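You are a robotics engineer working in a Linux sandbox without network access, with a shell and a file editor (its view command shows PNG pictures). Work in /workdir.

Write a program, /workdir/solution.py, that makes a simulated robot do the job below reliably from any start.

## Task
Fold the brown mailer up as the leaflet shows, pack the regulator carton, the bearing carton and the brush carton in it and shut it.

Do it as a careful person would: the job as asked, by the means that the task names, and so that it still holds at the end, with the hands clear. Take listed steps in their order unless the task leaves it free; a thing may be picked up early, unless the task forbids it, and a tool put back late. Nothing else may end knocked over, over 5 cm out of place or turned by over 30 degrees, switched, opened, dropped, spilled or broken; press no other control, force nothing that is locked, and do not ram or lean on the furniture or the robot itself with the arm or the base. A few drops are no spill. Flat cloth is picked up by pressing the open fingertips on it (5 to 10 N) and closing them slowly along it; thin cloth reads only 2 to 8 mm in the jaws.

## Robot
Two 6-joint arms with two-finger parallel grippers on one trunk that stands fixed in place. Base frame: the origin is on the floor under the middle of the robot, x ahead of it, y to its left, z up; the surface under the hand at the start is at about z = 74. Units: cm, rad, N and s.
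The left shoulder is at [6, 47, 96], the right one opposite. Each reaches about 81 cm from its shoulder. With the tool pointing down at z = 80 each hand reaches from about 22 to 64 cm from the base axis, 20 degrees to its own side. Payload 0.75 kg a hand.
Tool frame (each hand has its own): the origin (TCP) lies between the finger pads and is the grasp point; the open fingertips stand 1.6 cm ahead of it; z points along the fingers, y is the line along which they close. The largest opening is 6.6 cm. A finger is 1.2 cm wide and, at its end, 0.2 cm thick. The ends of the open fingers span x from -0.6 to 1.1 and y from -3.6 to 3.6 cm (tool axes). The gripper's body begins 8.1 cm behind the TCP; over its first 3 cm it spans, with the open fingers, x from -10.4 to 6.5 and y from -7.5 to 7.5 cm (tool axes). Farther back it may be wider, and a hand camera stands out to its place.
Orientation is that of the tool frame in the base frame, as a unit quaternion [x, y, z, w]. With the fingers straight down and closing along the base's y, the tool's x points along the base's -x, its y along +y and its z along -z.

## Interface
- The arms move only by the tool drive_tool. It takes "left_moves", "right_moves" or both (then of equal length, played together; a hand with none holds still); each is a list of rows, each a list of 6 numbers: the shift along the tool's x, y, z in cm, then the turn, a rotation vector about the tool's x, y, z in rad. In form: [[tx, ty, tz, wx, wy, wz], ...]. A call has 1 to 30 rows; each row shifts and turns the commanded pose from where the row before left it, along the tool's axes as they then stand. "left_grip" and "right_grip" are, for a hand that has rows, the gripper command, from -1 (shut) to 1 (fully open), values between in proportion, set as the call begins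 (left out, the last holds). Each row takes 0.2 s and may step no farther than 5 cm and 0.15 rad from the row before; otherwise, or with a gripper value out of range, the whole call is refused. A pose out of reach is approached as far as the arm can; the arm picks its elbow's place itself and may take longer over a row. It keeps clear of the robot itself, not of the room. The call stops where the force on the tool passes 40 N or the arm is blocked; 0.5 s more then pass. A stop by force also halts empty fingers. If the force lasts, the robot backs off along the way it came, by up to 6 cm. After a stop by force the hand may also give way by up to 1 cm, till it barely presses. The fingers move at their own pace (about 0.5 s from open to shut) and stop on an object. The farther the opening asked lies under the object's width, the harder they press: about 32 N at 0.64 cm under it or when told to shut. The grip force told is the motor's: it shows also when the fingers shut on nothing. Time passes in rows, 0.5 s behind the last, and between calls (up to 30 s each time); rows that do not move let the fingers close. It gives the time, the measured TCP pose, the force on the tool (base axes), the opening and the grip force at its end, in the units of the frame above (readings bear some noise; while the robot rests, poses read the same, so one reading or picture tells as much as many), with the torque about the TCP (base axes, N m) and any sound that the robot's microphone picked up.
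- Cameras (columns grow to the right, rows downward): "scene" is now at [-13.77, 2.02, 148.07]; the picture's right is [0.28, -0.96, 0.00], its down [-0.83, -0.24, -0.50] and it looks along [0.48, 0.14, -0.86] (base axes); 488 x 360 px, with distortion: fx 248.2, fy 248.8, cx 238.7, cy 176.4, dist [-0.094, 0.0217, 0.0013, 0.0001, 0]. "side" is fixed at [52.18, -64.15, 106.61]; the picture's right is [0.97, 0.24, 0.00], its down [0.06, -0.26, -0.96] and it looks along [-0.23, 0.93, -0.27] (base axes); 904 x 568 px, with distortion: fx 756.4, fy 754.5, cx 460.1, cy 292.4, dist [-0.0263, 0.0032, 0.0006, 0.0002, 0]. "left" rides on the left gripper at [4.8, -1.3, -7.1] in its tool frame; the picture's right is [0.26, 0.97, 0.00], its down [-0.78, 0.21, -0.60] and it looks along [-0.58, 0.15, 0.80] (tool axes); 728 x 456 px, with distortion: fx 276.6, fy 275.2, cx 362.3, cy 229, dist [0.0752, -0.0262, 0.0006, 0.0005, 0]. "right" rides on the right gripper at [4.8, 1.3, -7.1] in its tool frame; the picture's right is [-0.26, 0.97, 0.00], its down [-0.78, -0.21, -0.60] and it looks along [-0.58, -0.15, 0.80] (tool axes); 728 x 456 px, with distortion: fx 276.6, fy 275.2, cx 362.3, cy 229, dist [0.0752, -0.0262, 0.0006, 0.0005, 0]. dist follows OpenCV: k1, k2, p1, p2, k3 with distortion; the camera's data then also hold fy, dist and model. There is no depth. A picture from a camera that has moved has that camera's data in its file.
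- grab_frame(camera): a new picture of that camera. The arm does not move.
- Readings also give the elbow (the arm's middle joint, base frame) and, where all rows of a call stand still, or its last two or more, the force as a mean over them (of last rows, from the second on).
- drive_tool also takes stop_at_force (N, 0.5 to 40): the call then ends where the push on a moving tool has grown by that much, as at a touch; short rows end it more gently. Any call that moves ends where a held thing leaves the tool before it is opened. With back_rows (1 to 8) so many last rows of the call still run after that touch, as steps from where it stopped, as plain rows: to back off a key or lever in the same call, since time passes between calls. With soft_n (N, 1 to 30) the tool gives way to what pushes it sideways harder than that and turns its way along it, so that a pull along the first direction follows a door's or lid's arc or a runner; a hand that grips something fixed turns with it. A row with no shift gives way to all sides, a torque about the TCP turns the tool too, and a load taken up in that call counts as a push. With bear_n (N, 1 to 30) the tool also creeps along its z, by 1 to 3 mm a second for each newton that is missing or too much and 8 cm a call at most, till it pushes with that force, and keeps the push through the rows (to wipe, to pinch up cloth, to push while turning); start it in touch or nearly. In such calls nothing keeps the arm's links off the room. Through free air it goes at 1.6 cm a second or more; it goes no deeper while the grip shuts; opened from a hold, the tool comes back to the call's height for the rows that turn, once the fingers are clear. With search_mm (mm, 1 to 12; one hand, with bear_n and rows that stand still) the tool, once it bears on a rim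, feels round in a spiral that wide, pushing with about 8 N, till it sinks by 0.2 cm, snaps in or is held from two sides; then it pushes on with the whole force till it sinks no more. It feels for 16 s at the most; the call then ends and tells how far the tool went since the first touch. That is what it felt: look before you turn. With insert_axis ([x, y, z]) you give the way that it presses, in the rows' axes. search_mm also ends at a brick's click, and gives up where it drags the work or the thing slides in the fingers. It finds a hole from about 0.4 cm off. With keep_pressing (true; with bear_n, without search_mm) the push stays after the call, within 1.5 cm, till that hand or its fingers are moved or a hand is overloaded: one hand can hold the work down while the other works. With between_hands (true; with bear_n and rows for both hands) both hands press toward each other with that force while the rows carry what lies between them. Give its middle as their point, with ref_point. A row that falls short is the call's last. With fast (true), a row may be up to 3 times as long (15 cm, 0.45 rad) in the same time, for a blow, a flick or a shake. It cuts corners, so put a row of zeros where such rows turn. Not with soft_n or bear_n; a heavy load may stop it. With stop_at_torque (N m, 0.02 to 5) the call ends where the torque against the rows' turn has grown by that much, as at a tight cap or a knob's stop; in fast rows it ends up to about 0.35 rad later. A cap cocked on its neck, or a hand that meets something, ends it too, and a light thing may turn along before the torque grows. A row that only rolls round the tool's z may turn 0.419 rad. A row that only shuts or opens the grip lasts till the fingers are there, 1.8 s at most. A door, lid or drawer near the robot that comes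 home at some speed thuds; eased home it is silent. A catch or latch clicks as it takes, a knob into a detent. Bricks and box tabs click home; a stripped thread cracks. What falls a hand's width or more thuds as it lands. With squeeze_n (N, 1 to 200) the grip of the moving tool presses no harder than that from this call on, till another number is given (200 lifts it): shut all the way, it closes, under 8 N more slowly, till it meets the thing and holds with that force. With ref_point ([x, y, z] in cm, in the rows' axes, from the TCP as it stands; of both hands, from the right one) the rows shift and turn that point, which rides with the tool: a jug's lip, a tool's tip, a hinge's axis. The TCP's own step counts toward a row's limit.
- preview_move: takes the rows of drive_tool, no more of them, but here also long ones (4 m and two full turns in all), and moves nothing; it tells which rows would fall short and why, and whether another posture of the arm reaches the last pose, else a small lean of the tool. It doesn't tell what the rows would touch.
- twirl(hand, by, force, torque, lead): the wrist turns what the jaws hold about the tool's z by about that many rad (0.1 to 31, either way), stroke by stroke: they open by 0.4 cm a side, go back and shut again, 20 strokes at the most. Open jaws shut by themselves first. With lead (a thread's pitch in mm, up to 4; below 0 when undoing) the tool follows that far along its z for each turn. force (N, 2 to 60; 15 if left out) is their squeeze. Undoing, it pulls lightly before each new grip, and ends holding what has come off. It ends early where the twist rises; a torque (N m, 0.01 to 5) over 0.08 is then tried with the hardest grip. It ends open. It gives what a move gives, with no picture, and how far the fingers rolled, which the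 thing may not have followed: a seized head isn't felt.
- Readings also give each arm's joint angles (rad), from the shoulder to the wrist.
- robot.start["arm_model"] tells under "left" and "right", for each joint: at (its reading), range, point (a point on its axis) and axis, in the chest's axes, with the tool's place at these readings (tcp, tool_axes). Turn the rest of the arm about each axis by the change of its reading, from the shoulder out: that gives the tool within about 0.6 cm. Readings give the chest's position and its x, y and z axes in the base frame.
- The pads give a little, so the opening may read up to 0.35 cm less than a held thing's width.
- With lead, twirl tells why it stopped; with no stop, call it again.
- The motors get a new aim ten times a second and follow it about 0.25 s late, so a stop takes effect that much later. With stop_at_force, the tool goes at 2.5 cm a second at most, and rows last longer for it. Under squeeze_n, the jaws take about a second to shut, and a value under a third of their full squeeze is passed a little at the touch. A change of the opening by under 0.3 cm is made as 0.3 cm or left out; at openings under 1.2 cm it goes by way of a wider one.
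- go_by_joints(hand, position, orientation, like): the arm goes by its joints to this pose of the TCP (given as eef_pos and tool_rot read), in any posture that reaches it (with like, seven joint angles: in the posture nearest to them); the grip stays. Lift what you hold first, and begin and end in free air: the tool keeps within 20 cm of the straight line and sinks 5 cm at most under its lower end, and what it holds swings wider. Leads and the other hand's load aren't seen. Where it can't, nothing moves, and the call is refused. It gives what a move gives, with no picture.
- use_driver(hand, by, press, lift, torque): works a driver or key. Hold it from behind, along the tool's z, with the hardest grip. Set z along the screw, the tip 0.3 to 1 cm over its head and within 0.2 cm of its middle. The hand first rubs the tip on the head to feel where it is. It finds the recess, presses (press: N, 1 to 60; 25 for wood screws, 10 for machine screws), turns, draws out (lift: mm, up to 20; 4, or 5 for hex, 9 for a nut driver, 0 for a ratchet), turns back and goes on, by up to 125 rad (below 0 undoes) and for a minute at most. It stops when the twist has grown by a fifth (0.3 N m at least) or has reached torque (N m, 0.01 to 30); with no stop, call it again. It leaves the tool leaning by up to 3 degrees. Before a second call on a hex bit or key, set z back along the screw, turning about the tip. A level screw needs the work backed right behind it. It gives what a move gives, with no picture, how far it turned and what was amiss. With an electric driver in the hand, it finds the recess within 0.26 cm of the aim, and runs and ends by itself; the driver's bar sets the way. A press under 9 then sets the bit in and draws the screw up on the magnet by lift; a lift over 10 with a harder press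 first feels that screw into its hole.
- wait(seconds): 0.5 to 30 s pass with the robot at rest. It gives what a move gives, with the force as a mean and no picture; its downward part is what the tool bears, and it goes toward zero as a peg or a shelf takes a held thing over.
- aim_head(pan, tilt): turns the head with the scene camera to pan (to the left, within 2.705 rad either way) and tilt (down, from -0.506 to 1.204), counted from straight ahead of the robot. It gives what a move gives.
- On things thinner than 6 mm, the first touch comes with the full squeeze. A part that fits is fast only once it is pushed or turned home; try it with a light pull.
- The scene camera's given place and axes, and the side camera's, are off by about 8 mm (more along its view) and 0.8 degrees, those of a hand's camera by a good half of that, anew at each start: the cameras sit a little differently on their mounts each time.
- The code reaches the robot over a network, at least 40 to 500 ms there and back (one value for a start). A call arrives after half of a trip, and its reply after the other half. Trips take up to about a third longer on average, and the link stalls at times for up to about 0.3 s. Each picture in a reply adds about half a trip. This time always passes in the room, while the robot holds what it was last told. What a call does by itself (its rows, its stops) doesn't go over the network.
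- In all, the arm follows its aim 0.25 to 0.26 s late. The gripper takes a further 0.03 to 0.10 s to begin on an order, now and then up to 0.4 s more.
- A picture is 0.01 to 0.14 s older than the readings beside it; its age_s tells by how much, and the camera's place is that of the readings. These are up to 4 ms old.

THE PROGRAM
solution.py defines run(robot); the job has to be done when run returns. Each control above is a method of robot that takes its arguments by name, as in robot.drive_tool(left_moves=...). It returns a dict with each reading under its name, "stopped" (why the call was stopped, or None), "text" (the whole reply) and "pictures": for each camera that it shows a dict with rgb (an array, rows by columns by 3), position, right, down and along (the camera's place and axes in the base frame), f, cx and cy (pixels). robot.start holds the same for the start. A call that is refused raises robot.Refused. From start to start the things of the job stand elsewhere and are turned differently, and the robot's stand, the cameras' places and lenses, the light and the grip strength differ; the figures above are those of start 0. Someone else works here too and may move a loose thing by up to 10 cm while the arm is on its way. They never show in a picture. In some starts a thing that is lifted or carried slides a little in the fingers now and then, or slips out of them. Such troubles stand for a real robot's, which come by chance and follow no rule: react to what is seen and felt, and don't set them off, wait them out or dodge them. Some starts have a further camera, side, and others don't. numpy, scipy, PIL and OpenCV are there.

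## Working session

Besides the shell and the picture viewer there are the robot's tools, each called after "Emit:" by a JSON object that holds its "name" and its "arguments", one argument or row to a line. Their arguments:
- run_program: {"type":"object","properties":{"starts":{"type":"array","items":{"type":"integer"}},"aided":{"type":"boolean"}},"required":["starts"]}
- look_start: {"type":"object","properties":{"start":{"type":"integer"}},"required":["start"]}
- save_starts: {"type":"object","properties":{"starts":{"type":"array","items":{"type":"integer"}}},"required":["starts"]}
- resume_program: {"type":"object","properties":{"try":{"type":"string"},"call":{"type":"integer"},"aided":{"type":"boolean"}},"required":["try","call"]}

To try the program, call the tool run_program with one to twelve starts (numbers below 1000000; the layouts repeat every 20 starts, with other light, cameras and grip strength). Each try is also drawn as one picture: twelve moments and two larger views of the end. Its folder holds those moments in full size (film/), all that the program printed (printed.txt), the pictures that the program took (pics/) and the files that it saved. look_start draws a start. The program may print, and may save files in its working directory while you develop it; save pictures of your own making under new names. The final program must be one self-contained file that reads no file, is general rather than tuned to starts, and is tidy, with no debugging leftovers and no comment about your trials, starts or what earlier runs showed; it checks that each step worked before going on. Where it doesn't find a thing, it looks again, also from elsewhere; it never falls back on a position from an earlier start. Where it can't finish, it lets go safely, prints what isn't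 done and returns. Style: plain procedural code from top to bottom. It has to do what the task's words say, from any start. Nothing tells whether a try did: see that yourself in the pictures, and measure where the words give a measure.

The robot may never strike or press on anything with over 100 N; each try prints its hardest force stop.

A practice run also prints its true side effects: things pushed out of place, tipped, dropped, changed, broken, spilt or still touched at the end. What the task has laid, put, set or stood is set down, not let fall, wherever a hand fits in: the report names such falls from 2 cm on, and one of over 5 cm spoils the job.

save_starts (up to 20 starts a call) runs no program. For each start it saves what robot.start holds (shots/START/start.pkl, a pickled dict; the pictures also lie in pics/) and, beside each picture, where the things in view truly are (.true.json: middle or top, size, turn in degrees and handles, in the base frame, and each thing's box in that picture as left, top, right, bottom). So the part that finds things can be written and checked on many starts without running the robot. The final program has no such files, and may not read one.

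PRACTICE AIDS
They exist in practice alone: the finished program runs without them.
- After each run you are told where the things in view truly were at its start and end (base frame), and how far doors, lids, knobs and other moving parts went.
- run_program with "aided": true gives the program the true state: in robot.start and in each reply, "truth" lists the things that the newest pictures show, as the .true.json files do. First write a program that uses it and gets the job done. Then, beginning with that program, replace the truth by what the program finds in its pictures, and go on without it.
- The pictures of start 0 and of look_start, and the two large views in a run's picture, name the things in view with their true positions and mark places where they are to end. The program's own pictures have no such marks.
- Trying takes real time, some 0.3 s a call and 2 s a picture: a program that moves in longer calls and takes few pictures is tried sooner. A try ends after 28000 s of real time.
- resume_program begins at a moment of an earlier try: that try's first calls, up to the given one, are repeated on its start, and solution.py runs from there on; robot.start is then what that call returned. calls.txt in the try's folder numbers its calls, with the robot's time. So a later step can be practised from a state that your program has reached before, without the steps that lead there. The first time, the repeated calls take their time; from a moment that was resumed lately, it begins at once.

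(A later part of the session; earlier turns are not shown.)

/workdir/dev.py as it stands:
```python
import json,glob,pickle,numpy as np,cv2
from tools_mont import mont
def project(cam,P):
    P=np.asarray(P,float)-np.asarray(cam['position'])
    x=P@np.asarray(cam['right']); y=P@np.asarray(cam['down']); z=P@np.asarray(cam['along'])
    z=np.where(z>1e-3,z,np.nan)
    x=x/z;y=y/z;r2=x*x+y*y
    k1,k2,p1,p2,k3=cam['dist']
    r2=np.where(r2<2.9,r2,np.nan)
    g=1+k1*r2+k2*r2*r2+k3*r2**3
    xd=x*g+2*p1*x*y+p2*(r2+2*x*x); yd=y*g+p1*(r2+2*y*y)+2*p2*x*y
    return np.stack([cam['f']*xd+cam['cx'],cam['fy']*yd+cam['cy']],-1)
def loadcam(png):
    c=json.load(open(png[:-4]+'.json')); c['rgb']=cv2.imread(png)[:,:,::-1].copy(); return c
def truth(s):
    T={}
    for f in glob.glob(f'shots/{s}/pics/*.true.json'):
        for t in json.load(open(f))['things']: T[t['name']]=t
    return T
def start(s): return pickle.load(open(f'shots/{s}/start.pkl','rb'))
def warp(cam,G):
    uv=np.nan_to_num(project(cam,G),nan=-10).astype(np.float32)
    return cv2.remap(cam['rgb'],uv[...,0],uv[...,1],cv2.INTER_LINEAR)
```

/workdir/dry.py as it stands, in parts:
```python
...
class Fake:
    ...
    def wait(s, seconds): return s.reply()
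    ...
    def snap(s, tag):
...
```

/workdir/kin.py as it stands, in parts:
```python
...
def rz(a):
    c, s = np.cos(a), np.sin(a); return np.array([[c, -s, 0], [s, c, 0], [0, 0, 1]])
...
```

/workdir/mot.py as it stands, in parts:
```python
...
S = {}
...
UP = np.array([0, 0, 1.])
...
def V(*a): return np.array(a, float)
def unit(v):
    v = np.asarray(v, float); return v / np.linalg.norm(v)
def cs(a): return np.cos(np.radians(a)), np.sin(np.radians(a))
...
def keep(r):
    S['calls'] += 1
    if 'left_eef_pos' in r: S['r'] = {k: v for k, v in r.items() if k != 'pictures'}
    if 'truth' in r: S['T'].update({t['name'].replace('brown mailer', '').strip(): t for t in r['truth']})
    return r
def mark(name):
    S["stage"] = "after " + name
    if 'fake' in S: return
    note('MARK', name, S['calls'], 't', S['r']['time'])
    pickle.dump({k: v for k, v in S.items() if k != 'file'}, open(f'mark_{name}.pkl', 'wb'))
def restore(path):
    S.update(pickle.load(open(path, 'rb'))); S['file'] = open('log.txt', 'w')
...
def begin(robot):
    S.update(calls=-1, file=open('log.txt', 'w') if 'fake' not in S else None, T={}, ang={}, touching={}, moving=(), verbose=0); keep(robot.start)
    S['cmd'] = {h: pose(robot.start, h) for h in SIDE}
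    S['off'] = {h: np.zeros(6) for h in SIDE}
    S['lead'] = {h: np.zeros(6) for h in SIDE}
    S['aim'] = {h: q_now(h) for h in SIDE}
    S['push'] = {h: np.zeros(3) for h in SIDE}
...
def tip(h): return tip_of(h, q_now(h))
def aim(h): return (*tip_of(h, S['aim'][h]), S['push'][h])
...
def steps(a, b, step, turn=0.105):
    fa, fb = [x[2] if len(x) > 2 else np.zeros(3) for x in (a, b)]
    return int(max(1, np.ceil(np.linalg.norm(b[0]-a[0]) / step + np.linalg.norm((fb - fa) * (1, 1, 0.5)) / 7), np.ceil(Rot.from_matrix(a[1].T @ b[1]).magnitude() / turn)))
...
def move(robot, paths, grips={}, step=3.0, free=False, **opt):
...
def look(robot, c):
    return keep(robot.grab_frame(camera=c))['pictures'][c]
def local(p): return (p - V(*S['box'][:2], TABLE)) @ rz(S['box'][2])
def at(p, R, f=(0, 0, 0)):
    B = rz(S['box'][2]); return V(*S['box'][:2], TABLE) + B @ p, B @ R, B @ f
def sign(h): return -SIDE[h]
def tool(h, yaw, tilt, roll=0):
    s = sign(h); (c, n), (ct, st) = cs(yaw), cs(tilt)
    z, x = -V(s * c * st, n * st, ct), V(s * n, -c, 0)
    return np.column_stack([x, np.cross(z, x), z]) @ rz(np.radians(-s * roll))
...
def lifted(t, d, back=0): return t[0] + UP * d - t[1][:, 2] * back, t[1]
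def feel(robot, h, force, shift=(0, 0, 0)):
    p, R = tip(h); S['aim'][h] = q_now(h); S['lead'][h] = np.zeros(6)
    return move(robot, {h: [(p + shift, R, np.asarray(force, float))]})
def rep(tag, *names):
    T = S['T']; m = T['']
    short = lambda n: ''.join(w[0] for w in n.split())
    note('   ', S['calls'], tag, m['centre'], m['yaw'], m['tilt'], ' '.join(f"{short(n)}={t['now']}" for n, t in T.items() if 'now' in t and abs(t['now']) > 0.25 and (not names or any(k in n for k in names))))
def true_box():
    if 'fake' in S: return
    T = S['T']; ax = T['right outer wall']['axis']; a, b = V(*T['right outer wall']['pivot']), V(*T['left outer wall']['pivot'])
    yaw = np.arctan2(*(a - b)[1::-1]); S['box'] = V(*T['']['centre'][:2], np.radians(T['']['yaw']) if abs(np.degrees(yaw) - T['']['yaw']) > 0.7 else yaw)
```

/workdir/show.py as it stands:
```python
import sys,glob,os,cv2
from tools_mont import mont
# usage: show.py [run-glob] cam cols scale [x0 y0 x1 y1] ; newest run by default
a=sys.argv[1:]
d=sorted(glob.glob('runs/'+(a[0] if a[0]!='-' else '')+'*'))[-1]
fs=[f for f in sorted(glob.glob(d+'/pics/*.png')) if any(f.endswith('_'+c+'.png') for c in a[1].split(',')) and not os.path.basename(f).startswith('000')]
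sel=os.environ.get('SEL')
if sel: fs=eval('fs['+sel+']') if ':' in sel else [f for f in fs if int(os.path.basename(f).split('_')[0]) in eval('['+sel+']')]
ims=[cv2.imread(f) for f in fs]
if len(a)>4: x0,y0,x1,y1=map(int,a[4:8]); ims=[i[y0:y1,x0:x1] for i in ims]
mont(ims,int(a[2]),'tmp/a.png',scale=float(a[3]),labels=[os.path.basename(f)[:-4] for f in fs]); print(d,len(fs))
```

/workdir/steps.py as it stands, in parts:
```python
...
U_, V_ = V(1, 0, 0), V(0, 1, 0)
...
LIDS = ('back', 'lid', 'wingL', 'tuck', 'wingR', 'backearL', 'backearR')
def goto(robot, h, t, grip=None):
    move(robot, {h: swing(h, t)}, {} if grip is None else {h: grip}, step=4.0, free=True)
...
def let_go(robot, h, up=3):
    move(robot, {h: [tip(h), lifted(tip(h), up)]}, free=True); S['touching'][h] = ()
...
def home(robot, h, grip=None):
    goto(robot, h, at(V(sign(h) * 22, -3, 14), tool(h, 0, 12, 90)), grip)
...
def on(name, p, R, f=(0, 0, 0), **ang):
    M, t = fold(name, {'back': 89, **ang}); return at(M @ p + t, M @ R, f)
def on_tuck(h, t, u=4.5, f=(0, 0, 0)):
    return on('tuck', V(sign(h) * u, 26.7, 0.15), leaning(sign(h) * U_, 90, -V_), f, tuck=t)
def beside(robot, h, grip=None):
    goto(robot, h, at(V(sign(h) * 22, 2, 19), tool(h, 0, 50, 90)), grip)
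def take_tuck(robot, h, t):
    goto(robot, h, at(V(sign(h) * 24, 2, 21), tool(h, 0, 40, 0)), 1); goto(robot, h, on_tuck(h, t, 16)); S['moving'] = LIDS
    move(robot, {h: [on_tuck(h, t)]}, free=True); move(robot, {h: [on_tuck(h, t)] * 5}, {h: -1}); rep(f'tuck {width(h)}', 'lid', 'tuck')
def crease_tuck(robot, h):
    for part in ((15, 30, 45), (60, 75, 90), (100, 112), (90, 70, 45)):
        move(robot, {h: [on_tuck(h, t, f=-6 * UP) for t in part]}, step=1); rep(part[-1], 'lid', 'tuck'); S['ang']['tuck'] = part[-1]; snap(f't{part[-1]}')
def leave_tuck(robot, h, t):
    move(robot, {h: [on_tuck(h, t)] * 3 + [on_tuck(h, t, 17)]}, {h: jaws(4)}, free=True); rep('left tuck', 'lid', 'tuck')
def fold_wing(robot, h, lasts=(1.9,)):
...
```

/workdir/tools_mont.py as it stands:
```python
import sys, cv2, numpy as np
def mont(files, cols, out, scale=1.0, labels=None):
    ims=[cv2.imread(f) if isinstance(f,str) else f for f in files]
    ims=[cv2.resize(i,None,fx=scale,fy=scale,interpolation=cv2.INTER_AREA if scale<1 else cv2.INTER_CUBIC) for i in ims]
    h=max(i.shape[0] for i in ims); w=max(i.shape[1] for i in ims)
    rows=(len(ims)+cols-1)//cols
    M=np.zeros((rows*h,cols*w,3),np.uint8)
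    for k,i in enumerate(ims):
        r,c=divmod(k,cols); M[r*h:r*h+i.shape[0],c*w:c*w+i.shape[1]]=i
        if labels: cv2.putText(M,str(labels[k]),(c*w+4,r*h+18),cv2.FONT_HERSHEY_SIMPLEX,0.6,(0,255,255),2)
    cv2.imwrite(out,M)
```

View /workdir/tmp/a.png

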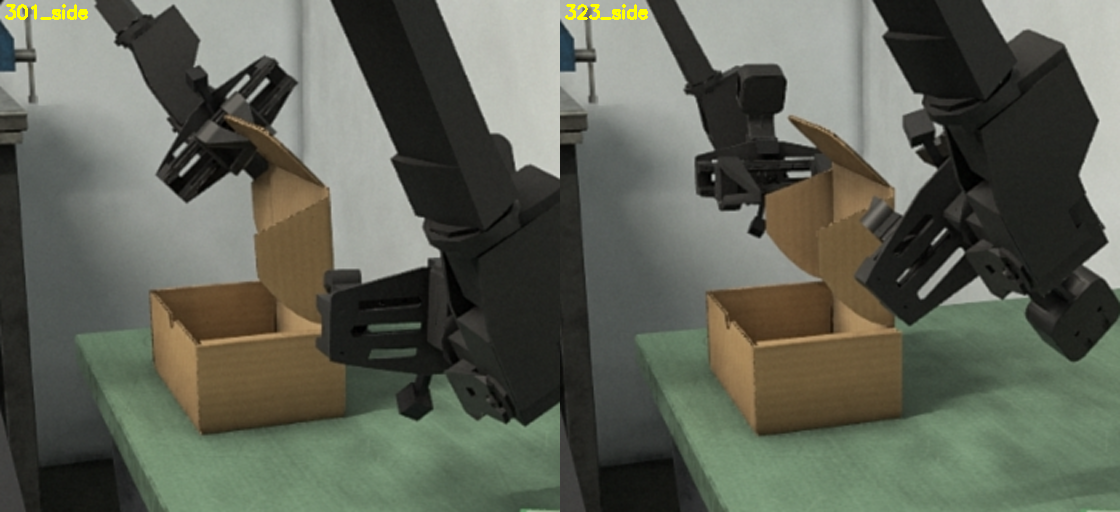

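```bash
cd /workdir && cat >> steps.py <<'E'
def backstop(robot, h):
    R = tool(h, 35, 62, 90); S['touching'][h] = ('back',)
    goto(robot, h, at(V(sign(h) * 20, 7, 12), tool(h, 0, 62, 90)), -1)
    move(robot, {h: [at(V(sign(h) * 9, 9, 8), tool(h, 20, 62, 90)), at(V(0, 7.5, 5.5), R), at(V(0, 6.1, 5.5), R)]}, step=1.5); rep('stop', 'lid')
def shut(robot, h):
    s = sign(h); S['moving'] = ('lid', 'tuck', 'wingL', 'wingR')
    def way(a, t, off=0.35, far=3.4):
        c, n = cs(np.interp(a + t, (46, 180), (-10, 65))); back = V(s * 0.72, -0.7 * n, 0.7 * c)
        R = tool(h, np.degrees(np.arctan2(back[1], s * back[0])), np.degrees(np.arccos(back[2])), 90)
        return on('tuck', V(0, 23.51 + far, 0.15 - off), R, lid=a, tuck=t)[0], rz(S['box'][2]) @ R
    beside(robot, h, -1); goto(robot, h, way(0, 46, 5))
    for a, t in ((0, 46), (8, 56), (16, 64), (25, 75), (34, 90), (42, 104), (48, 112), (54, 115), (60, 115), (66, 113)):
        move(robot, {h: [way(a, t)]}, step=0.8); rep(f'{a} {t} {local(tip(h)[0]).round(1)}', 'lid', 'tuck'); S['ang'].update(lid=a, tuck=t); snap(f'c{a}')
    look(robot, 'side'); p, R = way(66, 113); B = rz(S['box'][2])
    move(robot, {h: [(p - B @ V(0, 1.5, 0), R), (p + B @ V(0, -3.5, 1), R), (p + B @ V(0, -3, 7), R)]}, step=1, free=True); rep('off', 'lid', 'tuck')
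    R = tool(h, 0, 35, 90); top = lambda a, off=0.3: (on('lid', V(0, 22.3, 0.15 - off), R, lid=a)[0], B @ R)
    goto(robot, h, top(66, 3))
    for a in (66, 75, 83, 90):
        move(robot, {h: [top(a)]}, step=0.7); rep(f"{a} {S['r'][h + '_contact_force']}", 'lid', 'tuck'); S['ang'].update(lid=a)
    move(robot, {h: [(*top(92), -10 * UP)]}, step=0.3); rep(f"pressed {local(tip(h)[0]).round(1)} {S['r'][h + '_contact_force']}", 'lid', 'tuck')
    let_go(robot, h, 5); rep('free', 'lid', 'tuck')
E
cat > solution.py <<'E'
import sys; sys.path.insert(0,'/workdir')
from steps import *
def run(robot):
    begin(robot)
    if 'fake' in S:
        S['box']=V(38.5,6.4,np.radians(-90)); S['ang']=dict(front=90,back=89,frontearL=90,frontearR=90,backearL=90,backearR=90,outerR=90,topR=90,innerR=90,outerL=90,topL=90,innerL=90); home(robot,'right'); home(robot,'left'); take_tuck(robot,'left',0); crease_tuck(robot,'left')
    else: restore('/workdir/runs/040_start10/mark_t.pkl'); true_box()
    beside(robot,'right'); fold_wing(robot,'right',(1.0,)); mark('w1')
    take_tuck(robot,'right',45); leave_tuck(robot,'left',45); feel(robot,'right',-6*UP); fold_wing(robot,'left',(1.0,)); leave_tuck(robot,'right',45); rep('end'); mark('w2')
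    goto(robot,'right',at(V(24,2,21),tool('right',0,40,0))); true_box(); backstop(robot,'left'); mark('bs'); shut(robot,'right'); move(robot,{'left':[lifted(tip('left'),1,6)]}); home(robot,'right'); home(robot,'left'); robot.wait(seconds=5); look(robot,'side'); rep('end')
E
python dry.py 10 c0 c34 c66 | tail -22
```

```text
   call 38 after w1 {'lf:lid': 0.0}
   snap w2 {'lf:lid': 0.0, 'lf:wingL': -0.1, 'rf:tuck': -0.1, 'rf:wingR': 1.0}
   call 41 after w1 {'rf:wingR': 0.2}
   call 44 after w2 {'lf:lid': -0.1, 'lb:lid': 0.5, 'lb:tuck': 1.0, 'lb:wingL': 0.5}
   snap c0 {'lf:back': -0.1, 'lf:lid': -0.1, 'lb:lid': 0.5, 'lb:tuck': 1.0, 'lb:wingL': 0.5, 'rf:tuck': -0.1}
   snap c8 {'lf:back': -0.1, 'lf:lid': -0.1, 'rf:tuck': -0.1}
   snap c16 {'lf:back': -0.1, 'lf:lid': -0.0, 'rf:tuck': -0.1}
   snap c25 {'lf:back': -0.1, 'lf:lid': -0.0, 'rf:tuck': -0.1}
   call 51 after bs {'r:q5': 0.2}
   snap c34 {'lf:back': -0.1, 'lf:lid': -0.0, 'rf:tuck': -0.1}
   call 52 after bs {'r:q5': 0.6}
   snap c42 {'lf:back': -0.1, 'lf:lid': -0.0, 'rf:tuck': -0.1}
   snap c48 {'lf:back': -0.1, 'lf:lid': 0.0, 'rf:tuck': 0.0}
   snap c54 {'lf:back': -0.1, 'lf:lid': 0.0, 'rf:tuck': 0.0}
   snap c60 {'lf:back': -0.1, 'lf:lid': 0.0, 'rf:tuck': -0.0}
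   call 56 after bs {'rf:front': 0.2}
   snap c66 {'lf:back': -0.1, 'lf:lid': 0.0, 'rf:front': 0.2, 'rf:lid': 1.0, 'rf:tuck': -0.0}
   call 58 after bs {'r:beam': 0.0, 'rf:front': 0.4}
   call 59 after bs {'r:q5': 0.2}
   call 64 after bs {'rf:front': 0.9}
   call 65 after bs {'rf:front': 0.9}
time 152 calls 69
```

```bash
cd /workdir && python - <<'E'
s=open('/workdir/steps.py').read()
s=s.replace("""back = V(s * 0.72, -0.7 * n, 0.7 * c)
        R = tool(h, np.degrees(np.arctan2(back[1], s * back[0])), np.degrees(np.arccos(back[2])), 90)
""","""R = pointing(V(s * 0.15, -n, c), V(0, c, n))
""").replace("(-10, 65)))","(-10, 58)))")
s=s.replace("def shut(robot, h):","""def pointing(back, mount):
    z = -unit(back); x = -unit(mount - z * (mount @ z)); return np.column_stack([x, np.cross(z, x), z])
def shut(robot, h):""")
s=s.replace("    beside(robot, h, -1); goto(robot, h, way(0, 46, 5))","    goto(robot, h, at(V(s * 14, 3, 28), tool(h, 0, 15, 0)), -1); goto(robot, h, way(0, 46, 5))")
s=s.replace("[(p - B @ V(0, 1.5, 0), R), (p + B @ V(0, -3.5, 1), R), (p + B @ V(0, -3, 7), R)]","[(p + B @ V(0, -1.5, 0.5), R), (p + B @ V(0, -2.8, 2), R), (p + B @ V(0, -2.8, 7), R)]")
s=s.replace("R = tool(h, 0, 35, 90); top","R = pointing(V(s * 0.1, -0.25, 1), V_); top")
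open('/workdir/steps.py','w').write(s)
E
python dry.py 10 c0 c34 c66 | tail -18 | grep -v snap
```

```text
   call 17 None {'rf:lid': 0.6}
   call 18 None {'rf:lid': 0.2}
   call 19 None {'rf:lid': -0.1}
   call 20 None {'rf:lid': -0.0}
   call 35 after w1 {'lf:lid': 0.6}
   call 36 after w1 {'lf:lid': 0.2}
   call 37 after w1 {'lf:lid': -0.1}
   call 38 after w1 {'lf:lid': 0.0}
   call 41 after w1 {'rf:wingR': 0.2}
   call 44 after w2 {'lf:lid': -0.1, 'lb:lid': 0.5, 'lb:tuck': 1.0, 'lb:wingL': 0.5}
[('run', 10), ('shut', 263), ('goto', 7)] right cannot reach [45.6  6.4 97.9] [-0.17  0.15 -0.97] None
time 112 calls 45
```

```bash
cd /workdir && python - <<'E'
s=open('/workdir/steps.py').read()
s=s.replace("def on_tuck(h, t, u=4.5, f=(0, 0, 0)):","def on_tuck(h, t, u=4.5, f=(0, 0, 0), a=0):").replace("-V_), f, tuck=t)","-V_), f, tuck=t, lid=a)")
s=s.replace("def leave_tuck(robot, h, t):\n    move(robot, {h: [on_tuck(h, t)] * 3 + [on_tuck(h, t, 17)]}","""def dip_lid(robot, h):
    S['moving'] = LIDS
    for part in ((8, 16), (24, 32), (40, 50), (58, 66), (55, 45, 32)):
        move(robot, {h: [on_tuck(h, 48, f=-3 * UP, a=a) for a in part]}, step=1); rep(f"{part[-1]} {S['r'][h + '_contact_force']}", 'lid', 'tuck'); S['ang']['lid'] = part[-1]; snap(f'a{part[-1]}')
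def leave_tuck(robot, h, t, a=0):
    move(robot, {h: [on_tuck(h, t, a=a)] * 3 + [on_tuck(h, t, 17, a=a)]}""")
s=s.replace("(46, 180), (-10, 58))); R = pointing(V(s * 0.15, -n, c)","(76, 180), (5, 58))); R = pointing(V(s * 0.33, -n, c)")
s=s.replace("at(V(s * 14, 3, 28), tool(h, 0, 15, 0)), -1); goto(robot, h, way(0, 46, 5))","at(V(s * 14, -3, 22), tool(h, 0, 15, 0)), -1); goto(robot, h, way(30, 48, 3))")
s=s.replace("((0, 46), (8, 56), (16, 64), (25, 75), (34, 90), (42, 104)","((30, 48), (32, 62), (35, 76), (38, 90), (42, 104)")
s=s.replace("pointing(V(s * 0.1, -0.25, 1), V_)","pointing(V(s * 0.25, -0.25, 1), V_)")
open('/workdir/steps.py','w').write(s)
s=open('/workdir/solution.py').read()
s=s.replace("leave_tuck(robot,'right',45); rep('end'); mark('w2')","mark('w2'); dip_lid(robot,'right'); leave_tuck(robot,'right',48,32)")
open('/workdir/solution.py','w').write(s)
E
python dry.py 10 c0 c34 c66 | tail -32 | grep -v snap
```

```text
   call 18 None {'rf:lid': 0.2}
   call 19 None {'rf:lid': -0.1}
   call 20 None {'rf:lid': -0.0}
   call 35 after w1 {'lf:lid': 0.6}
   call 36 after w1 {'lf:lid': 0.2}
   call 37 after w1 {'lf:lid': -0.1}
   call 38 after w1 {'lf:lid': 0.0}
   call 44 after w2 {'r:table': 0.2}
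   call 45 after w2 {'r:table': 1.0}
   call 60 after bs {'rf:front': 0.6}
   call 67 after bs {'rf:front': 1.0}
   call 68 after bs {'rf:front': 0.7}
   call 69 after bs {'rf:front': 0.7}
time 154 calls 73
```

Emit:
{"name": "resume_program", "arguments": {
  "try": "runs/040_start10",
  "call": 233,
  "aided": true
}}

```text
start 10: the program ran to its end; ended at 619 s after 64 calls; force stops 0; side effects: none; picture: runs/041_start10/film.png
truly, at the start (base frame, cm): brown mailer middle [35.5, 1.3, 74.1], turned -93.0 degrees; regulator carton middle [36.8, -30.8, 75.0], turned 1.0 degrees; brown mailer inside top [35.9, 1.3, 74.3], turned -93.0 degrees; bearing carton middle [62.8, -21.8, 74.8], turned 87.0 degrees; brush carton middle [48.1, -28.0, 74.8], turned 67.0 degrees; brown mailer front wall middle [26.4, 1.7, 74.1], turned to -0.0 degrees (shut 90.0, open 0.0); brown mailer back wall middle [44.6, 0.9, 74.1], turned to -0.0 degrees (shut 90.0, open 0.0); brown mailer right outer wall middle [34.9, -10.9, 74.1], turned to -0.0 degrees (shut 90.0, open 0.0); brown mailer left outer wall middle [36.0, 13.6, 74.1], turned to -0.0 degrees (shut 90.0, open 0.0); large heat sink middle [39.2, -43.3, 75.4], turned -84.0 degrees; brown mailer right front ear middle [26.0, -9.3, 74.1], turned to -0.0 degrees (shut 90.0, open 0.0); brown mailer right back ear middle [43.9, -10.1, 74.1], turned to 0.0 degrees (shut 90.0, open 0.0); brown mailer left front ear middle [27.0, 12.7, 74.1], turned to -0.0 degrees (shut 90.0, open 0.0); lead frame middle [49.9, -44.6, 74.4], turned -98.0 degrees; brown mailer left back ear middle [44.9, 11.9, 74.1], turned to 0.0 degrees (shut 90.0, open 0.0); brown mailer right wall top middle [34.8, -14.7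, 74.1], turned to 0.0 degrees (shut 90.0, open 0.0)
truly, at the end (base frame, cm): brown mailer middle [42.5, 6.6, 74.1], turned -68.0 degrees; regulator carton middle [36.8, -30.8, 75.0], turned 1.0 degrees; brown mailer inside top [42.8, 6.8, 74.3], turned -68.0 degrees; bearing carton middle [62.8, -21.8, 74.8], turned 87.0 degrees; brush carton middle [48.1, -28.0, 74.8], turned 67.0 degrees; brown mailer left lid wing middle [39.7, 13.7, 83.6], turned to 90.7 degrees (shut 90.0, open 0.0); brown mailer left wall top middle [39.3, 14.5, 81.1], turned to 79.6 degrees (shut 90.0, open 0.0); brown mailer right lid wing middle [45.5, -0.5, 83.6], turned to 89.5 degrees (shut 90.0, open 0.0); brown mailer right wall top middle [45.7, -1.3, 81.1], turned to 81.5 degrees (shut 90.0, open 0.0); brown mailer left outer wall middle [39.1, 14.8, 77.6], turned to 89.7 degrees (shut 90.0, open 0.0); brown mailer left inner wall middle [39.4, 14.1, 77.8], turned to 99.7 degrees (shut 90.0, open 0.0); brown mailer tuck flap middle [38.3, 4.9, 88.8], turned to 62.8 degrees (shut 90.0, open 0.0); brown mailer right outer wall middle [45.8, -1.6, 77.6], turned to 89.7 degrees (shut 90.0, open 0.0); brown mailer right inner wall middle [45.5, -0.9, 77.8], turned to 97.9 degrees (shut 90.0, open 0.0); brown mailer front wall middle [37.2, 4.5, 77.6], turned to 90.0 degrees (shut 90.0, open 0.0); brown mailer lid middle [44.4, 7.4, 85.3], turned to 39.5 degrees (shut 90.0, open 0.0)
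truly, parts that move: brown mailer front wall turns from 90 (shut) to 0 (open) degrees: -0 at the start, -0 to 90 on the way, 90 at the end; brown mailer back wall turns from 90 (shut) to 0 (open) degrees: -0 at the start, -0 to 91.1 on the way, 90.5 at the end; brown mailer right outer wall turns from 90 (shut) to 0 (open) degrees: -0 at the start, -0 to 89.7 on the way, 89.7 at the end; brown mailer left outer wall turns from 90 (shut) to 0 (open) degrees: -0 at the start, -0 to 89.7 on the way, 89.7 at the end; brown mailer right front ear turns from 90 (shut) to 0 (open) degrees: -0 at the start, -0 to -0 on the way, -0 at the end; brown mailer right back ear turns from 90 (shut) to 0 (open) degrees: 0 at the start, 0 to 0 on the way, 0 at the end; brown mailer left front ear turns from 90 (shut) to 0 (open) degrees: -0 at the start, -0 to 89.5 on the way, 89.5 at the end; brown mailer left back ear turns from 90 (shut) to 0 (open) degrees: 0 at the start, 0 to 89.5 on the way, 89.5 at the end
```

```bash
cd /workdir && cut -c1-170 runs/041_start10/log.txt && python show.py - side 2 1.6 250 100 600 420
```

```text
    237 30 w 6.57 0.0 [12.5  7.9 12.7] [38.3, 7.2, 74.1] -91.0 0 llw=0.7 l=3.4 tf=41.5 rlw=16.5
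    238 75 w 6.58 0.1 [ 9.8  5.8 13.1] [38.3, 7.3, 74.1] -91.0 0 llw=0.7 l=2.4 tf=42.3 rlw=59.4
    239 118 w 6.6 0.2 [ 6.2  5.7 13.3] [38.2, 7.4, 74.2] -91.0 0 llw=0.7 l=2.0 tf=42.7 rlw=120.6
    240 122 w 4.9 0.0 [ 5.8  4.9 12.8] [38.4, 7.4, 74.1] -90.0 0 llw=0.7 l=2.1 tf=42.6 rlw=123.1
    241 135 w 3.92 0.0 [ 4.5  4.8 13.3] [38.5, 7.4, 74.2] -90.0 0 llw=0.7 l=2.1 tf=42.6 rlw=139.3
    242 147 w 3.01 0.0 [ 3.8  5.1 13.4] [38.5, 7.4, 74.1] -90.0 0 llw=0.7 l=2.1 tf=42.6 rlw=153.0
    243 squeezed w 0.92 1.7 [ 3.2  5.8 13.3] [38.8, 7.7, 74.2] -89.0 0 llw=0.7 l=1.0 tf=43.3 rlw=172.0
    244 back w 6.6 0.1 [ 9.2  4.6 12.9] [38.8, 7.6, 74.2] -90.0 0 llw=0.7 l=1.6 tf=42.8 rlw=90.0
MARK w1 245 t 517.4
    249 tuck 0.2 [38.7, 7.1, 74.3] -89.0 1 llw=0.7 l=1.5 tf=41.8 rlw=89.9
    250 left tuck [38.7, 7.3, 74.2] -90.0 1 llw=0.7 tf=41.8 rlw=89.9
    255 30 w 6.58 0.1 [-12.1   7.3  13.1] [38.7, 7.3, 74.2] -90.0 0 llw=25.3 l=0.8 tf=43.2 rlw=89.9
    256 75 w 6.6 0.0 [-9.8  5.  13.1] [38.7, 7.3, 74.2] -90.0 0 llw=67.2 l=0.8 tf=43.2 rlw=89.9
    257 118 w 6.6 0.1 [-6.2  5.2 13.4] [38.7, 7.3, 74.2] -90.0 0 llw=114.5 l=0.4 tf=43.7 rlw=89.9
    258 122 w 4.9 0.0 [-6.   4.6 13.2] [38.7, 7.3, 74.2] -90.0 0 llw=119.1 l=0.9 tf=43.3 rlw=89.9
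    259 135 w 3.92 0.2 [-4.8  4.7 13.4] [38.8, 7.4, 74.2] -91.0 0 llw=136.7 l=0.8 tf=43.4 rlw=89.9
    260 147 w 3.01 0.0 [-4.   4.9 13.5] [38.8, 7.4, 74.2] -91.0 0 llw=148.1 l=0.9 tf=43.4 rlw=89.9
    261 squeezed w 1.05 0.8 [-3.2  5.8 13.5] [38.7, 7.3, 74.4] -91.0 2 llw=170.7 l=0.6 tf=45.1 rlw=89.9
    262 back w 6.6 0.0 [-9.3  4.7 13.3] [38.5, 7.2, 74.2] -90.0 0 llw=91.1 tf=44.4 rlw=89.9
MARK w2 263 t 558.9
    264 16 [4.3, 3.7, 0.3] [38.5, 7.2, 74.2] -90.0 1 llw=91.1 l=14.8 tf=47.2 rlw=89.9
    265 32 [1.3, 2.1, 3.2] [38.4, 7.2, 74.2] -90.0 1 llw=91.1 l=31.3 tf=46.6 rlw=89.9
    266 50 [1.6, 2.3, 3.7] [38.3, 7.2, 74.2] -89.0 1 llw=91.1 l=48.5 tf=46.9 rlw=89.9
    267 66 [-1.2, -3.6, 4.9] [38.4, 7.3, 74.2] -89.0 0 llw=91.1 l=64.3 tf=47.9 rlw=89.9
    268 32 [-1.5, -1.2, 0.3] [38.4, 7.3, 74.3] -89.0 1 llw=91.1 l=36.3 tf=43.0 rlw=89.8
    269 left tuck [38.4, 7.3, 74.1] -89.0 0 llw=91.0 l=36.3 tf=43.0 rlw=89.8
    272 stop [38.4, 7.3, 74.2] -89.0 0 llw=91.0 l=32.3 rlw=89.8
MARK bs 272 t 578.5
    275 30 48 [ 0.2 -2.5 16.7] [38.4, 7.3, 74.1] -89.0 0 llw=91.0 l=32.4 tf=45.6 rlw=89.8
    276 32 62 [-0.1 -3.3 15.8] [38.4, 7.3, 74.1] -89.0 0 llw=91.0 l=37.1 tf=52.4 rlw=89.8
    277 35 76 [-0.  -3.8 14.6] [38.4, 7.3, 74.1] -89.0 0 llw=91.0 l=41.8 tf=61.0 rlw=89.8
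    278 38 90 [-0.1 -4.1 13.5] [38.5, 7.3, 74.2] -90.0 0 llw=91.0 l=46.0 tf=71.1 rlw=89.8
    279 42 104 [-0.5 -4.1 12.8] [38.6, 7.6, 74.2] -91.0 0 llw=91.0 l=48.8 tf=80.4 rlw=89.8
    280 48 112 [-0.7 -4.6 11.6] [38.6, 7.7, 74.2] -91.0 0 llw=91.0 l=55.1 tf=81.9 rlw=89.8
    281 54 115 [-0.6 -4.9 10.6] [38.7, 7.7, 74.1] -91.0 0 llw=91.0 l=60.5 tf=81.8 rlw=89.8
    282 60 115 [-0.7 -5.2  9.4] [38.8, 7.7, 74.1] -91.0 0 llw=91.0 l=67.0 tf=81.6 rlw=89.8
    283 66 113 [-0.7 -5.5  8.2] [38.8, 7.7, 74.2] -91.0 0 llw=91.0 l=73.1 tf=79.2 rlw=89.8
    285 off [38.7, 7.5, 74.2] -90.0 0 llw=91.0 l=42.8 tf=55.9 rlw=89.8
    287 66 [-1.8, 2.6, 2.9] [38.5, 8.8, 74.7] -96.0 5 llw=90.9 l=56.7 tf=92.7 rlw=89.7
    288 75 [-3.4, 0.9, 3.4] [38.9, 8.6, 74.4] -94.0 2 llw=90.9 l=53.2 tf=102.4 rlw=89.7
    289 83 [-2.1, 1.6, 1.8] [39.0, 8.5, 74.3] -93.0 1 llw=90.8 l=50.9 tf=109.8 rlw=89.7
    290 90 [-2.0, 0.6, 3.5] [39.1, 8.4, 74.1] -93.0 0 llw=90.8 l=48.2 tf=113.1 rlw=89.7
    291 pressed [-0.1 -4.4  6.8] [-3.5, -2.9, 14.3] [39.1, 8.3, 74.1] -92.0 0 llw=90.8 l=51.8 tf=113.0 rlw=89.7
    292 free [39.0, 8.4, 74.3] -92.0 1 llw=90.8 l=33.1 tf=102.0 rlw=89.7
    296 end [42.5, 6.6, 74.1] -68.0 0 fw=90.0 bw=90.5 row=89.7 low=89.7 rfe=89.5 rbe=89.5 lfe=89.5 lbe=89.5 rwt=81.5 llw=90.7 l=39.5 tf=62.8 lwt=79.6 liw=99.7 rlw=89.5 ri
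runs/041_start10 2
```

View /workdir/tmp/a.png

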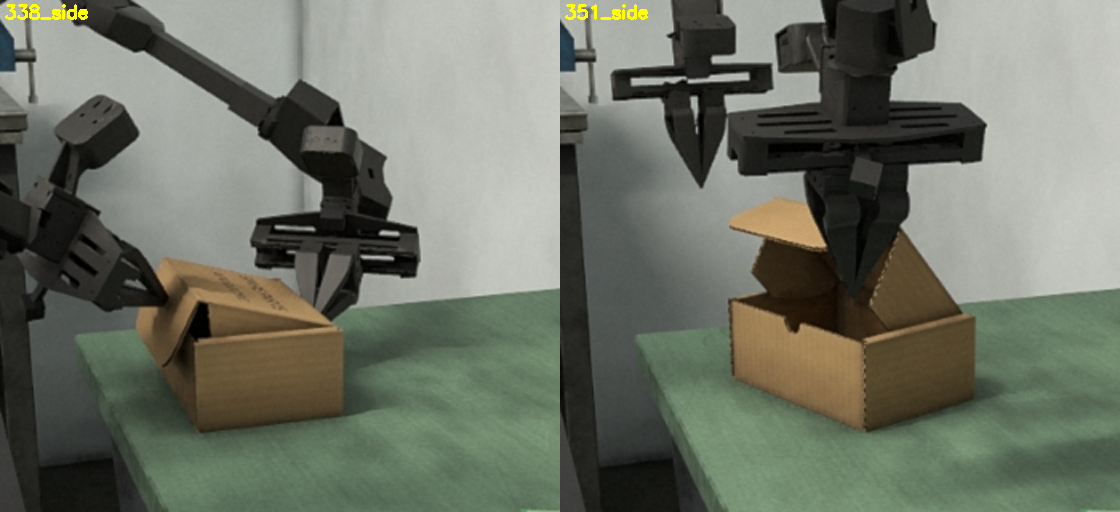

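```bash
cd /workdir && python - <<'E'
s=open('/workdir/steps.py').read()
a=s.index("def shut(robot, h):")
s=s[:a]+'''def track(robot, h, path, step=0.8, most=2.0, say=None):
    extra = np.zeros(3)
    for t in path:
        move(robot, {h: [(t[0] + extra, *t[1:])]}, step=step); miss = t[0] - tip(h)[0]
        extra = extra + 0.8 * miss; extra *= min(1, most / (np.linalg.norm(extra) + 1e-9))
        if say: rep(f"{local(tip(h)[0]).round(1)} miss {(miss @ rz(S['box'][2])).round(1)} F {S['r'][h + '_contact_force']}", *say)
def shut(robot, h):
    s = sign(h); S['moving'] = ('lid', 'tuck', 'wingL', 'wingR'); B = rz(S['box'][2])
    def way(a, t, off=0.3, far=3.6):
        c, n = cs(np.interp(a + t, (76, 180), (5, 60))); R = pointing(V(s * 0.33, -n, c), V(0, c, n))
        return on('tuck', V(0, 23.51 + far, 0.15 - off), R, lid=a, tuck=t)[0], B @ R, B @ V(0, cs(a)[1], -cs(a)[0]) * np.interp(t, (50, 110), (0, 3))
    goto(robot, h, at(V(s * 14, -3, 22), tool(h, 0, 15, 0)), -1); goto(robot, h, way(28, 45, 3))
    track(robot, h, [way(*p) for p in ((28, 45, 1), (28, 48), (30, 66), (33, 84), (37, 100), (42, 112), (47, 118), (54, 119), (60, 118), (66, 116))], say=('lid', 'tuck'))
    S['ang'].update(lid=66, tuck=105); look(robot, 'side'); p, R = tip(h)
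    move(robot, {h: [(p + B @ V(0, -1.5, 0.2), R), (p + B @ V(0, -3.3, 1.5), R), (p + B @ V(0, -3.3, 7), R)]}, step=1, free=True); rep('off', 'lid', 'tuck')
    R = pointing(V(s * 0.25, -0.25, 1), V_); top = lambda a, off=0.3: (on('lid', V(0, 21.8, 0.15 - off), R, lid=a)[0], B @ R)
    goto(robot, h, top(66, 3.5))
    for a in (66, 75, 83, 90):
        move(robot, {h: [top(a)]}, step=0.7); rep(f"{a} {S['r'][h + '_contact_force']}", 'lid', 'tuck'); S['ang'].update(lid=a)
    move(robot, {h: [(*top(94), -10 * UP)]}, step=0.3); rep(f"pressed {local(tip(h)[0]).round(1)} {S['r'][h + '_contact_force']}", 'lid', 'tuck')
    let_go(robot, h, 5); rep('free', 'lid', 'tuck')
'''
s=s.replace("(55, 45, 32))","(50, 36, 24))").replace("at(V(0, 6.1, 5.5), R)","at(V(0, 5.7, 5.2), R)").replace("{'back': 89, **ang}","{'back': 90, **ang}")
open('/workdir/steps.py','w').write(s)
E
cat > solution.py <<'E'
import sys; sys.path.insert(0,'/workdir')
from steps import *
def run(robot):
    begin(robot)
    restore('/workdir/runs/041_start10/mark_w2.pkl'); true_box()
    dip_lid(robot,'right'); leave_tuck(robot,'right',48,24)
    goto(robot,'right',at(V(24,2,21),tool('right',0,40,0))); true_box(); backstop(robot,'left'); mark('bs'); shut(robot,'right'); move(robot,{'left':[lifted(tip('left'),1,6)]}); home(robot,'right'); home(robot,'left'); keep(robot.wait(seconds=10)); look(robot,'side'); rep('end')
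E
```

```text
(no output)
```

Emit:
{"name": "resume_program", "arguments": {
  "try": "runs/041_start10",
  "call": 263,
  "aided": true
}}

```text
start 10: the program ran to its end; ended at 627 s after 35 calls; force stops 0; side effects: none; picture: runs/042_start10/film.png
truly, at the start (base frame, cm): brown mailer middle [35.5, 1.3, 74.1], turned -93.0 degrees; regulator carton middle [36.8, -30.8, 75.0], turned 1.0 degrees; brown mailer inside top [35.9, 1.3, 74.3], turned -93.0 degrees; bearing carton middle [62.8, -21.8, 74.8], turned 87.0 degrees; brush carton middle [48.1, -28.0, 74.8], turned 67.0 degrees; brown mailer front wall middle [26.4, 1.7, 74.1], turned to -0.0 degrees (shut 90.0, open 0.0); brown mailer back wall middle [44.6, 0.9, 74.1], turned to -0.0 degrees (shut 90.0, open 0.0); brown mailer right outer wall middle [34.9, -10.9, 74.1], turned to -0.0 degrees (shut 90.0, open 0.0); brown mailer left outer wall middle [36.0, 13.6, 74.1], turned to -0.0 degrees (shut 90.0, open 0.0); large heat sink middle [39.2, -43.3, 75.4], turned -84.0 degrees; brown mailer right front ear middle [26.0, -9.3, 74.1], turned to -0.0 degrees (shut 90.0, open 0.0); brown mailer right back ear middle [43.9, -10.1, 74.1], turned to 0.0 degrees (shut 90.0, open 0.0); brown mailer left front ear middle [27.0, 12.7, 74.1], turned to -0.0 degrees (shut 90.0, open 0.0); lead frame middle [49.9, -44.6, 74.4], turned -98.0 degrees; brown mailer left back ear middle [44.9, 11.9, 74.1], turned to 0.0 degrees (shut 90.0, open 0.0); brown mailer right wall top middle [34.8, -14.7, 74.1], turned to 0.0 degrees (shut 90.0, open 0.0)
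truly, at the end (base frame, cm): brown mailer middle [37.5, 7.2, 74.1], turned -84.0 degrees; regulator carton middle [36.8, -30.8, 75.0], turned 1.0 degrees; brown mailer inside top [37.9, 7.3, 74.3], turned -84.0 degrees; bearing carton middle [62.8, -21.8, 74.8], turned 87.0 degrees; brush carton middle [48.1, -28.0, 74.8], turned 67.0 degrees; brown mailer left lid wing middle [37.7, 14.9, 84.8], turned to 90.8 degrees (shut 90.0, open 0.0); brown mailer right lid wing middle [39.3, -0.3, 84.8], turned to 89.7 degrees (shut 90.0, open 0.0); brown mailer left wall top middle [36.6, 15.7, 81.1], turned to 79.1 degrees (shut 90.0, open 0.0); brown mailer right wall top middle [38.4, -1.3, 81.1], turned to 81.7 degrees (shut 90.0, open 0.0); brown mailer left outer wall middle [36.5, 16.0, 77.6], turned to 89.7 degrees (shut 90.0, open 0.0); brown mailer right outer wall middle [38.4, -1.6, 77.6], turned to 89.6 degrees (shut 90.0, open 0.0); brown mailer left inner wall middle [36.6, 15.3, 77.8], turned to 100.1 degrees (shut 90.0, open 0.0); brown mailer right inner wall middle [38.4, -0.9, 77.8], turned to 97.6 degrees (shut 90.0, open 0.0); brown mailer right back ear middle [41.6, -0.9, 77.5], turned to 89.5 degrees (shut 90.0, open 0.0); brown mailer tuck flap middle [35.4, 7.0, 91.7], turned to 48.5 degrees (shut 90.0, open 0.0); brown mailer lid middle [40.8, 7.6, 86.0], turned to 27.4 degrees (shut 90.0, open 0.0)
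truly, parts that move: brown mailer front wall turns from 90 (shut) to 0 (open) degrees: -0 at the start, -0 to 91.1 on the way, 90.1 at the end; brown mailer back wall turns from 90 (shut) to 0 (open) degrees: -0 at the start, -0 to 91.1 on the way, 89.1 at the end; brown mailer right outer wall turns from 90 (shut) to 0 (open) degrees: -0 at the start, -0 to 89.7 on the way, 89.6 at the end; brown mailer left outer wall turns from 90 (shut) to 0 (open) degrees: -0 at the start, -0 to 89.7 on the way, 89.7 at the end; brown mailer right front ear turns from 90 (shut) to 0 (open) degrees: -0 at the start, -0 to -0 on the way, -0 at the end; brown mailer right back ear turns from 90 (shut) to 0 (open) degrees: 0 at the start, 0 to 89.5 on the way, 89.5 at the end; brown mailer left front ear turns from 90 (shut) to 0 (open) degrees: -0 at the start, -0 to 89.5 on the way, 89.5 at the end; brown mailer left back ear turns from 90 (shut) to 0 (open) degrees: 0 at the start, 0 to 89.5 on the way, 89.5 at the end
```

```bash
cd /workdir && cut -c1-170 runs/042_start10/log.txt && python show.py - side 2 1.6 250 100 600 420
```

```text
    264 16 [3.5, 3.9, -0.2] [38.3, 7.1, 74.2] -88.0 0 llw=91.1 l=14.3 tf=48.9 rlw=89.9
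    265 32 [0.8, 2.0, 3.9] [38.2, 7.1, 74.2] -88.0 0 llw=91.1 l=31.2 tf=48.2 rlw=89.9
    266 50 [1.2, 2.4, 3.6] [38.2, 7.1, 74.2] -88.0 0 llw=91.1 l=49.3 tf=47.9 rlw=89.9
    267 66 [-2.2, -3.4, 4.7] [38.3, 7.3, 74.2] -88.0 0 llw=91.0 l=65.6 tf=47.7 rlw=89.9
    268 24 [-1.2, -0.1, -1.5] [38.3, 7.3, 74.5] -88.0 4 llw=91.0 l=33.1 tf=41.6 rlw=89.8
    269 left tuck [38.3, 7.3, 74.1] -88.0 0 llw=91.0 l=33.1 tf=41.6 rlw=89.8
    272 stop [38.0, 7.4, 74.1] -88.0 0 llw=91.0 l=31.4 rlw=89.8
MARK bs 272 t 578.6
    275 [ 0.1 -2.4 17.7] miss [-0.1 -0.3  1.1] F [5.4, 8.4, -0.2] [37.9, 7.3, 74.1] -88.0 0 llw=91.0 l=31.4 tf=41.7 rlw=89.8
    276 [ 0.  -2.9 17.7] miss [-0.   0.   0.2] F [4.9, 9.1, 0.8] [37.9, 7.3, 74.1] -88.0 0 llw=91.0 l=31.4 tf=41.7 rlw=89.8
    277 [ 0.  -3.5 16.6] miss [-0.   0.1 -0.1] F [3.2, 8.0, -0.2] [37.9, 7.4, 74.1] -88.0 0 llw=91.0 l=34.2 tf=47.1 rlw=89.8
    278 [ 0.  -3.7 15. ] miss [-0.   0.1 -0.1] F [1.0, 5.4, 0.6] [37.9, 7.3, 74.2] -88.0 0 llw=91.0 l=39.3 tf=65.3 rlw=89.8
    279 [-0.1 -3.6 13.9] miss [ 0.1 -0.  -0.5] F [-1.4, 0.5, 4.3] [37.9, 7.4, 74.3] -88.0 2 llw=91.0 l=43.6 tf=83.1 rlw=89.8
    280 [-0.3 -3.9 12.5] miss [ 0.3  0.4 -0.4] F [-3.5, -0.2, 4.0] [37.9, 7.6, 74.6] -89.0 5 llw=91.0 l=54.8 tf=86.5 rlw=89.8
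    281 [-0.3 -4.2 11.3] miss [ 0.3  0.6 -0.1] F [-4.0, 0.7, 4.3] [38.0, 7.6, 74.7] -88.0 6 llw=91.0 l=61.8 tf=91.5 rlw=89.8
    282 [-0.4 -4.3  9.9] miss [0.4 0.4 0.1] F [-5.3, 0.1, 5.1] [38.3, 7.7, 74.6] -88.0 5 llw=91.0 l=64.4 tf=96.7 rlw=89.8
    283 [-0.2 -4.4  8.8] miss [0.2 0.1 0.1] F [-5.7, -0.2, 4.0] [38.7, 7.8, 74.7] -86.0 5 llw=90.9 l=62.0 tf=99.1 rlw=89.8
    284 [-0.  -4.6  7.9] miss [0.  0.1 0. ] F [-6.9, -0.4, 2.9] [39.1, 7.6, 74.3] -84.0 1 llw=90.9 l=61.5 tf=99.8 rlw=89.8
    286 off [38.2, 7.2, 74.1] -85.0 0 llw=90.9 l=33.9 tf=55.5 rlw=89.8
    288 66 [1.7, 3.4, 0.4] [36.7, 7.4, 75.2] -87.0 11 llw=90.8 l=23.2 tf=51.3 rlw=89.7
    289 75 [0.4, 0.1, 2.9] [36.7, 7.4, 75.1] -87.0 10 llw=90.8 l=24.7 tf=51.3 rlw=89.7
    290 83 [-1.0, 0.8, 1.5] [36.8, 7.4, 75.5] -87.0 14 llw=90.8 l=30.1 tf=59.5 rlw=89.7
    291 90 [-1.4, -0.8, 3.3] [36.9, 7.4, 75.3] -86.0 12 llw=90.8 l=30.3 tf=69.1 rlw=89.7
    292 pressed [ 0.1 -4.5  5.3] [-1.5, 1.9, 4.8] [37.7, 7.3, 74.3] -85.0 1 llw=90.8 l=25.2 tf=84.7 rlw=89.7
    293 free [37.7, 7.2, 74.4] -85.0 3 llw=90.8 l=25.6 tf=51.4 rlw=89.7
    298 end [37.5, 7.2, 74.1] -84.0 0 fw=90.1 bw=89.1 row=89.6 low=89.7 rfe=89.5 rbe=89.5 lfe=89.5 lbe=89.5 rwt=81.7 llw=90.8 l=27.4 tf=48.5 lwt=79.1 liw=100.1 rlw=89.7 r
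runs/042_start10 2
```

View /workdir/tmp/a.png

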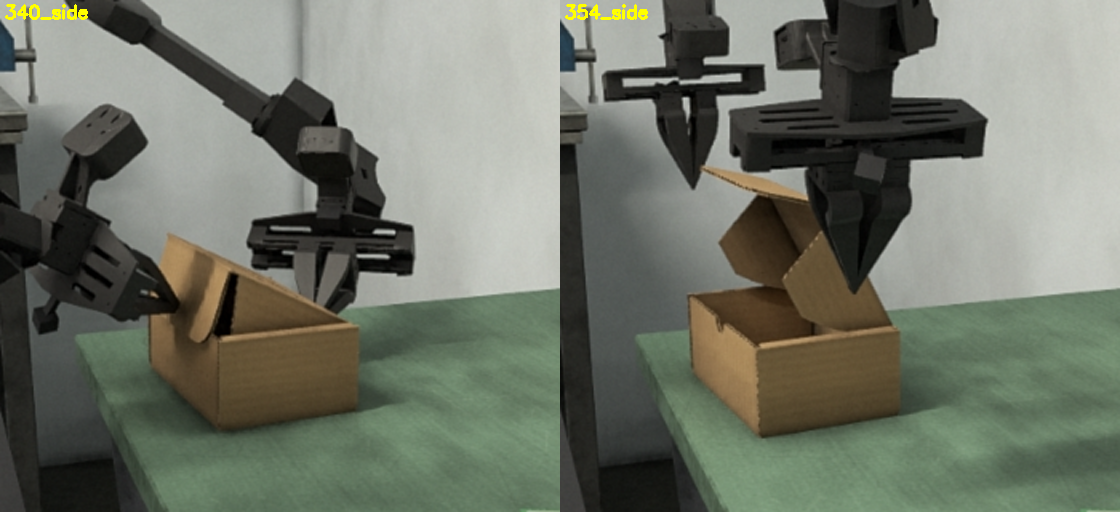

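```bash
cd /workdir && python - <<'E'
s=open('/workdir/steps.py').read()
s+='''def hold_rim(robot, h):
    s = sign(h); R = tool(h, -5, 58, 90); S['touching'][h] = tuple(n + h[0].upper() for n in ('outer', 'top', 'inner', 'frontear', 'backear'))
    goto(robot, h, at(V(s * 18, -1, 13), R), -1)
    track(robot, h, [at(V(s * 10.5, -1, 9), R), at(V(s * 8.4, -1, 8.3), R), at(V(s * 8.3, -1, 8.0), R)], step=1.5, say=('lid',))
    move(robot, {h: [(aim(h)[0] - 0.6 * UP, aim(h)[1], -5 * UP)]}, step=0.3)
    feel(robot, h, rz(S['box'][2]) @ V(-s * 3, 0, -16)); rep(f'rim {local(tip(h)[0]).round(2)}', 'lid')
'''
s=s.replace("(50, 36, 24))","(50, 40, 30))").replace("way(28, 45, 3))","way(33, 43, 3))").replace("((28, 45, 1), (28, 48), (30, 66), (33, 84), (37, 100)","((33, 43, 1), (33, 48), (33, 66), (35, 84), (38, 100)")
open('/workdir/steps.py','w').write(s)
E
cat > solution.py <<'E'
import sys; sys.path.insert(0,'/workdir')
from steps import *
def run(robot):
    begin(robot)
    restore('/workdir/runs/041_start10/mark_w2.pkl'); true_box()
    dip_lid(robot,'right'); leave_tuck(robot,'right',48,30)
    goto(robot,'right',at(V(24,2,21),tool('right',0,40,0))); true_box(); hold_rim(robot,'left'); mark('bs'); shut(robot,'right'); move(robot,{'left':[tip('left'),lifted(tip('left'),1,6)]}); home(robot,'right'); home(robot,'left'); keep(robot.wait(seconds=10)); look(robot,'side'); rep('end')
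E
```

```text
(no output)
```

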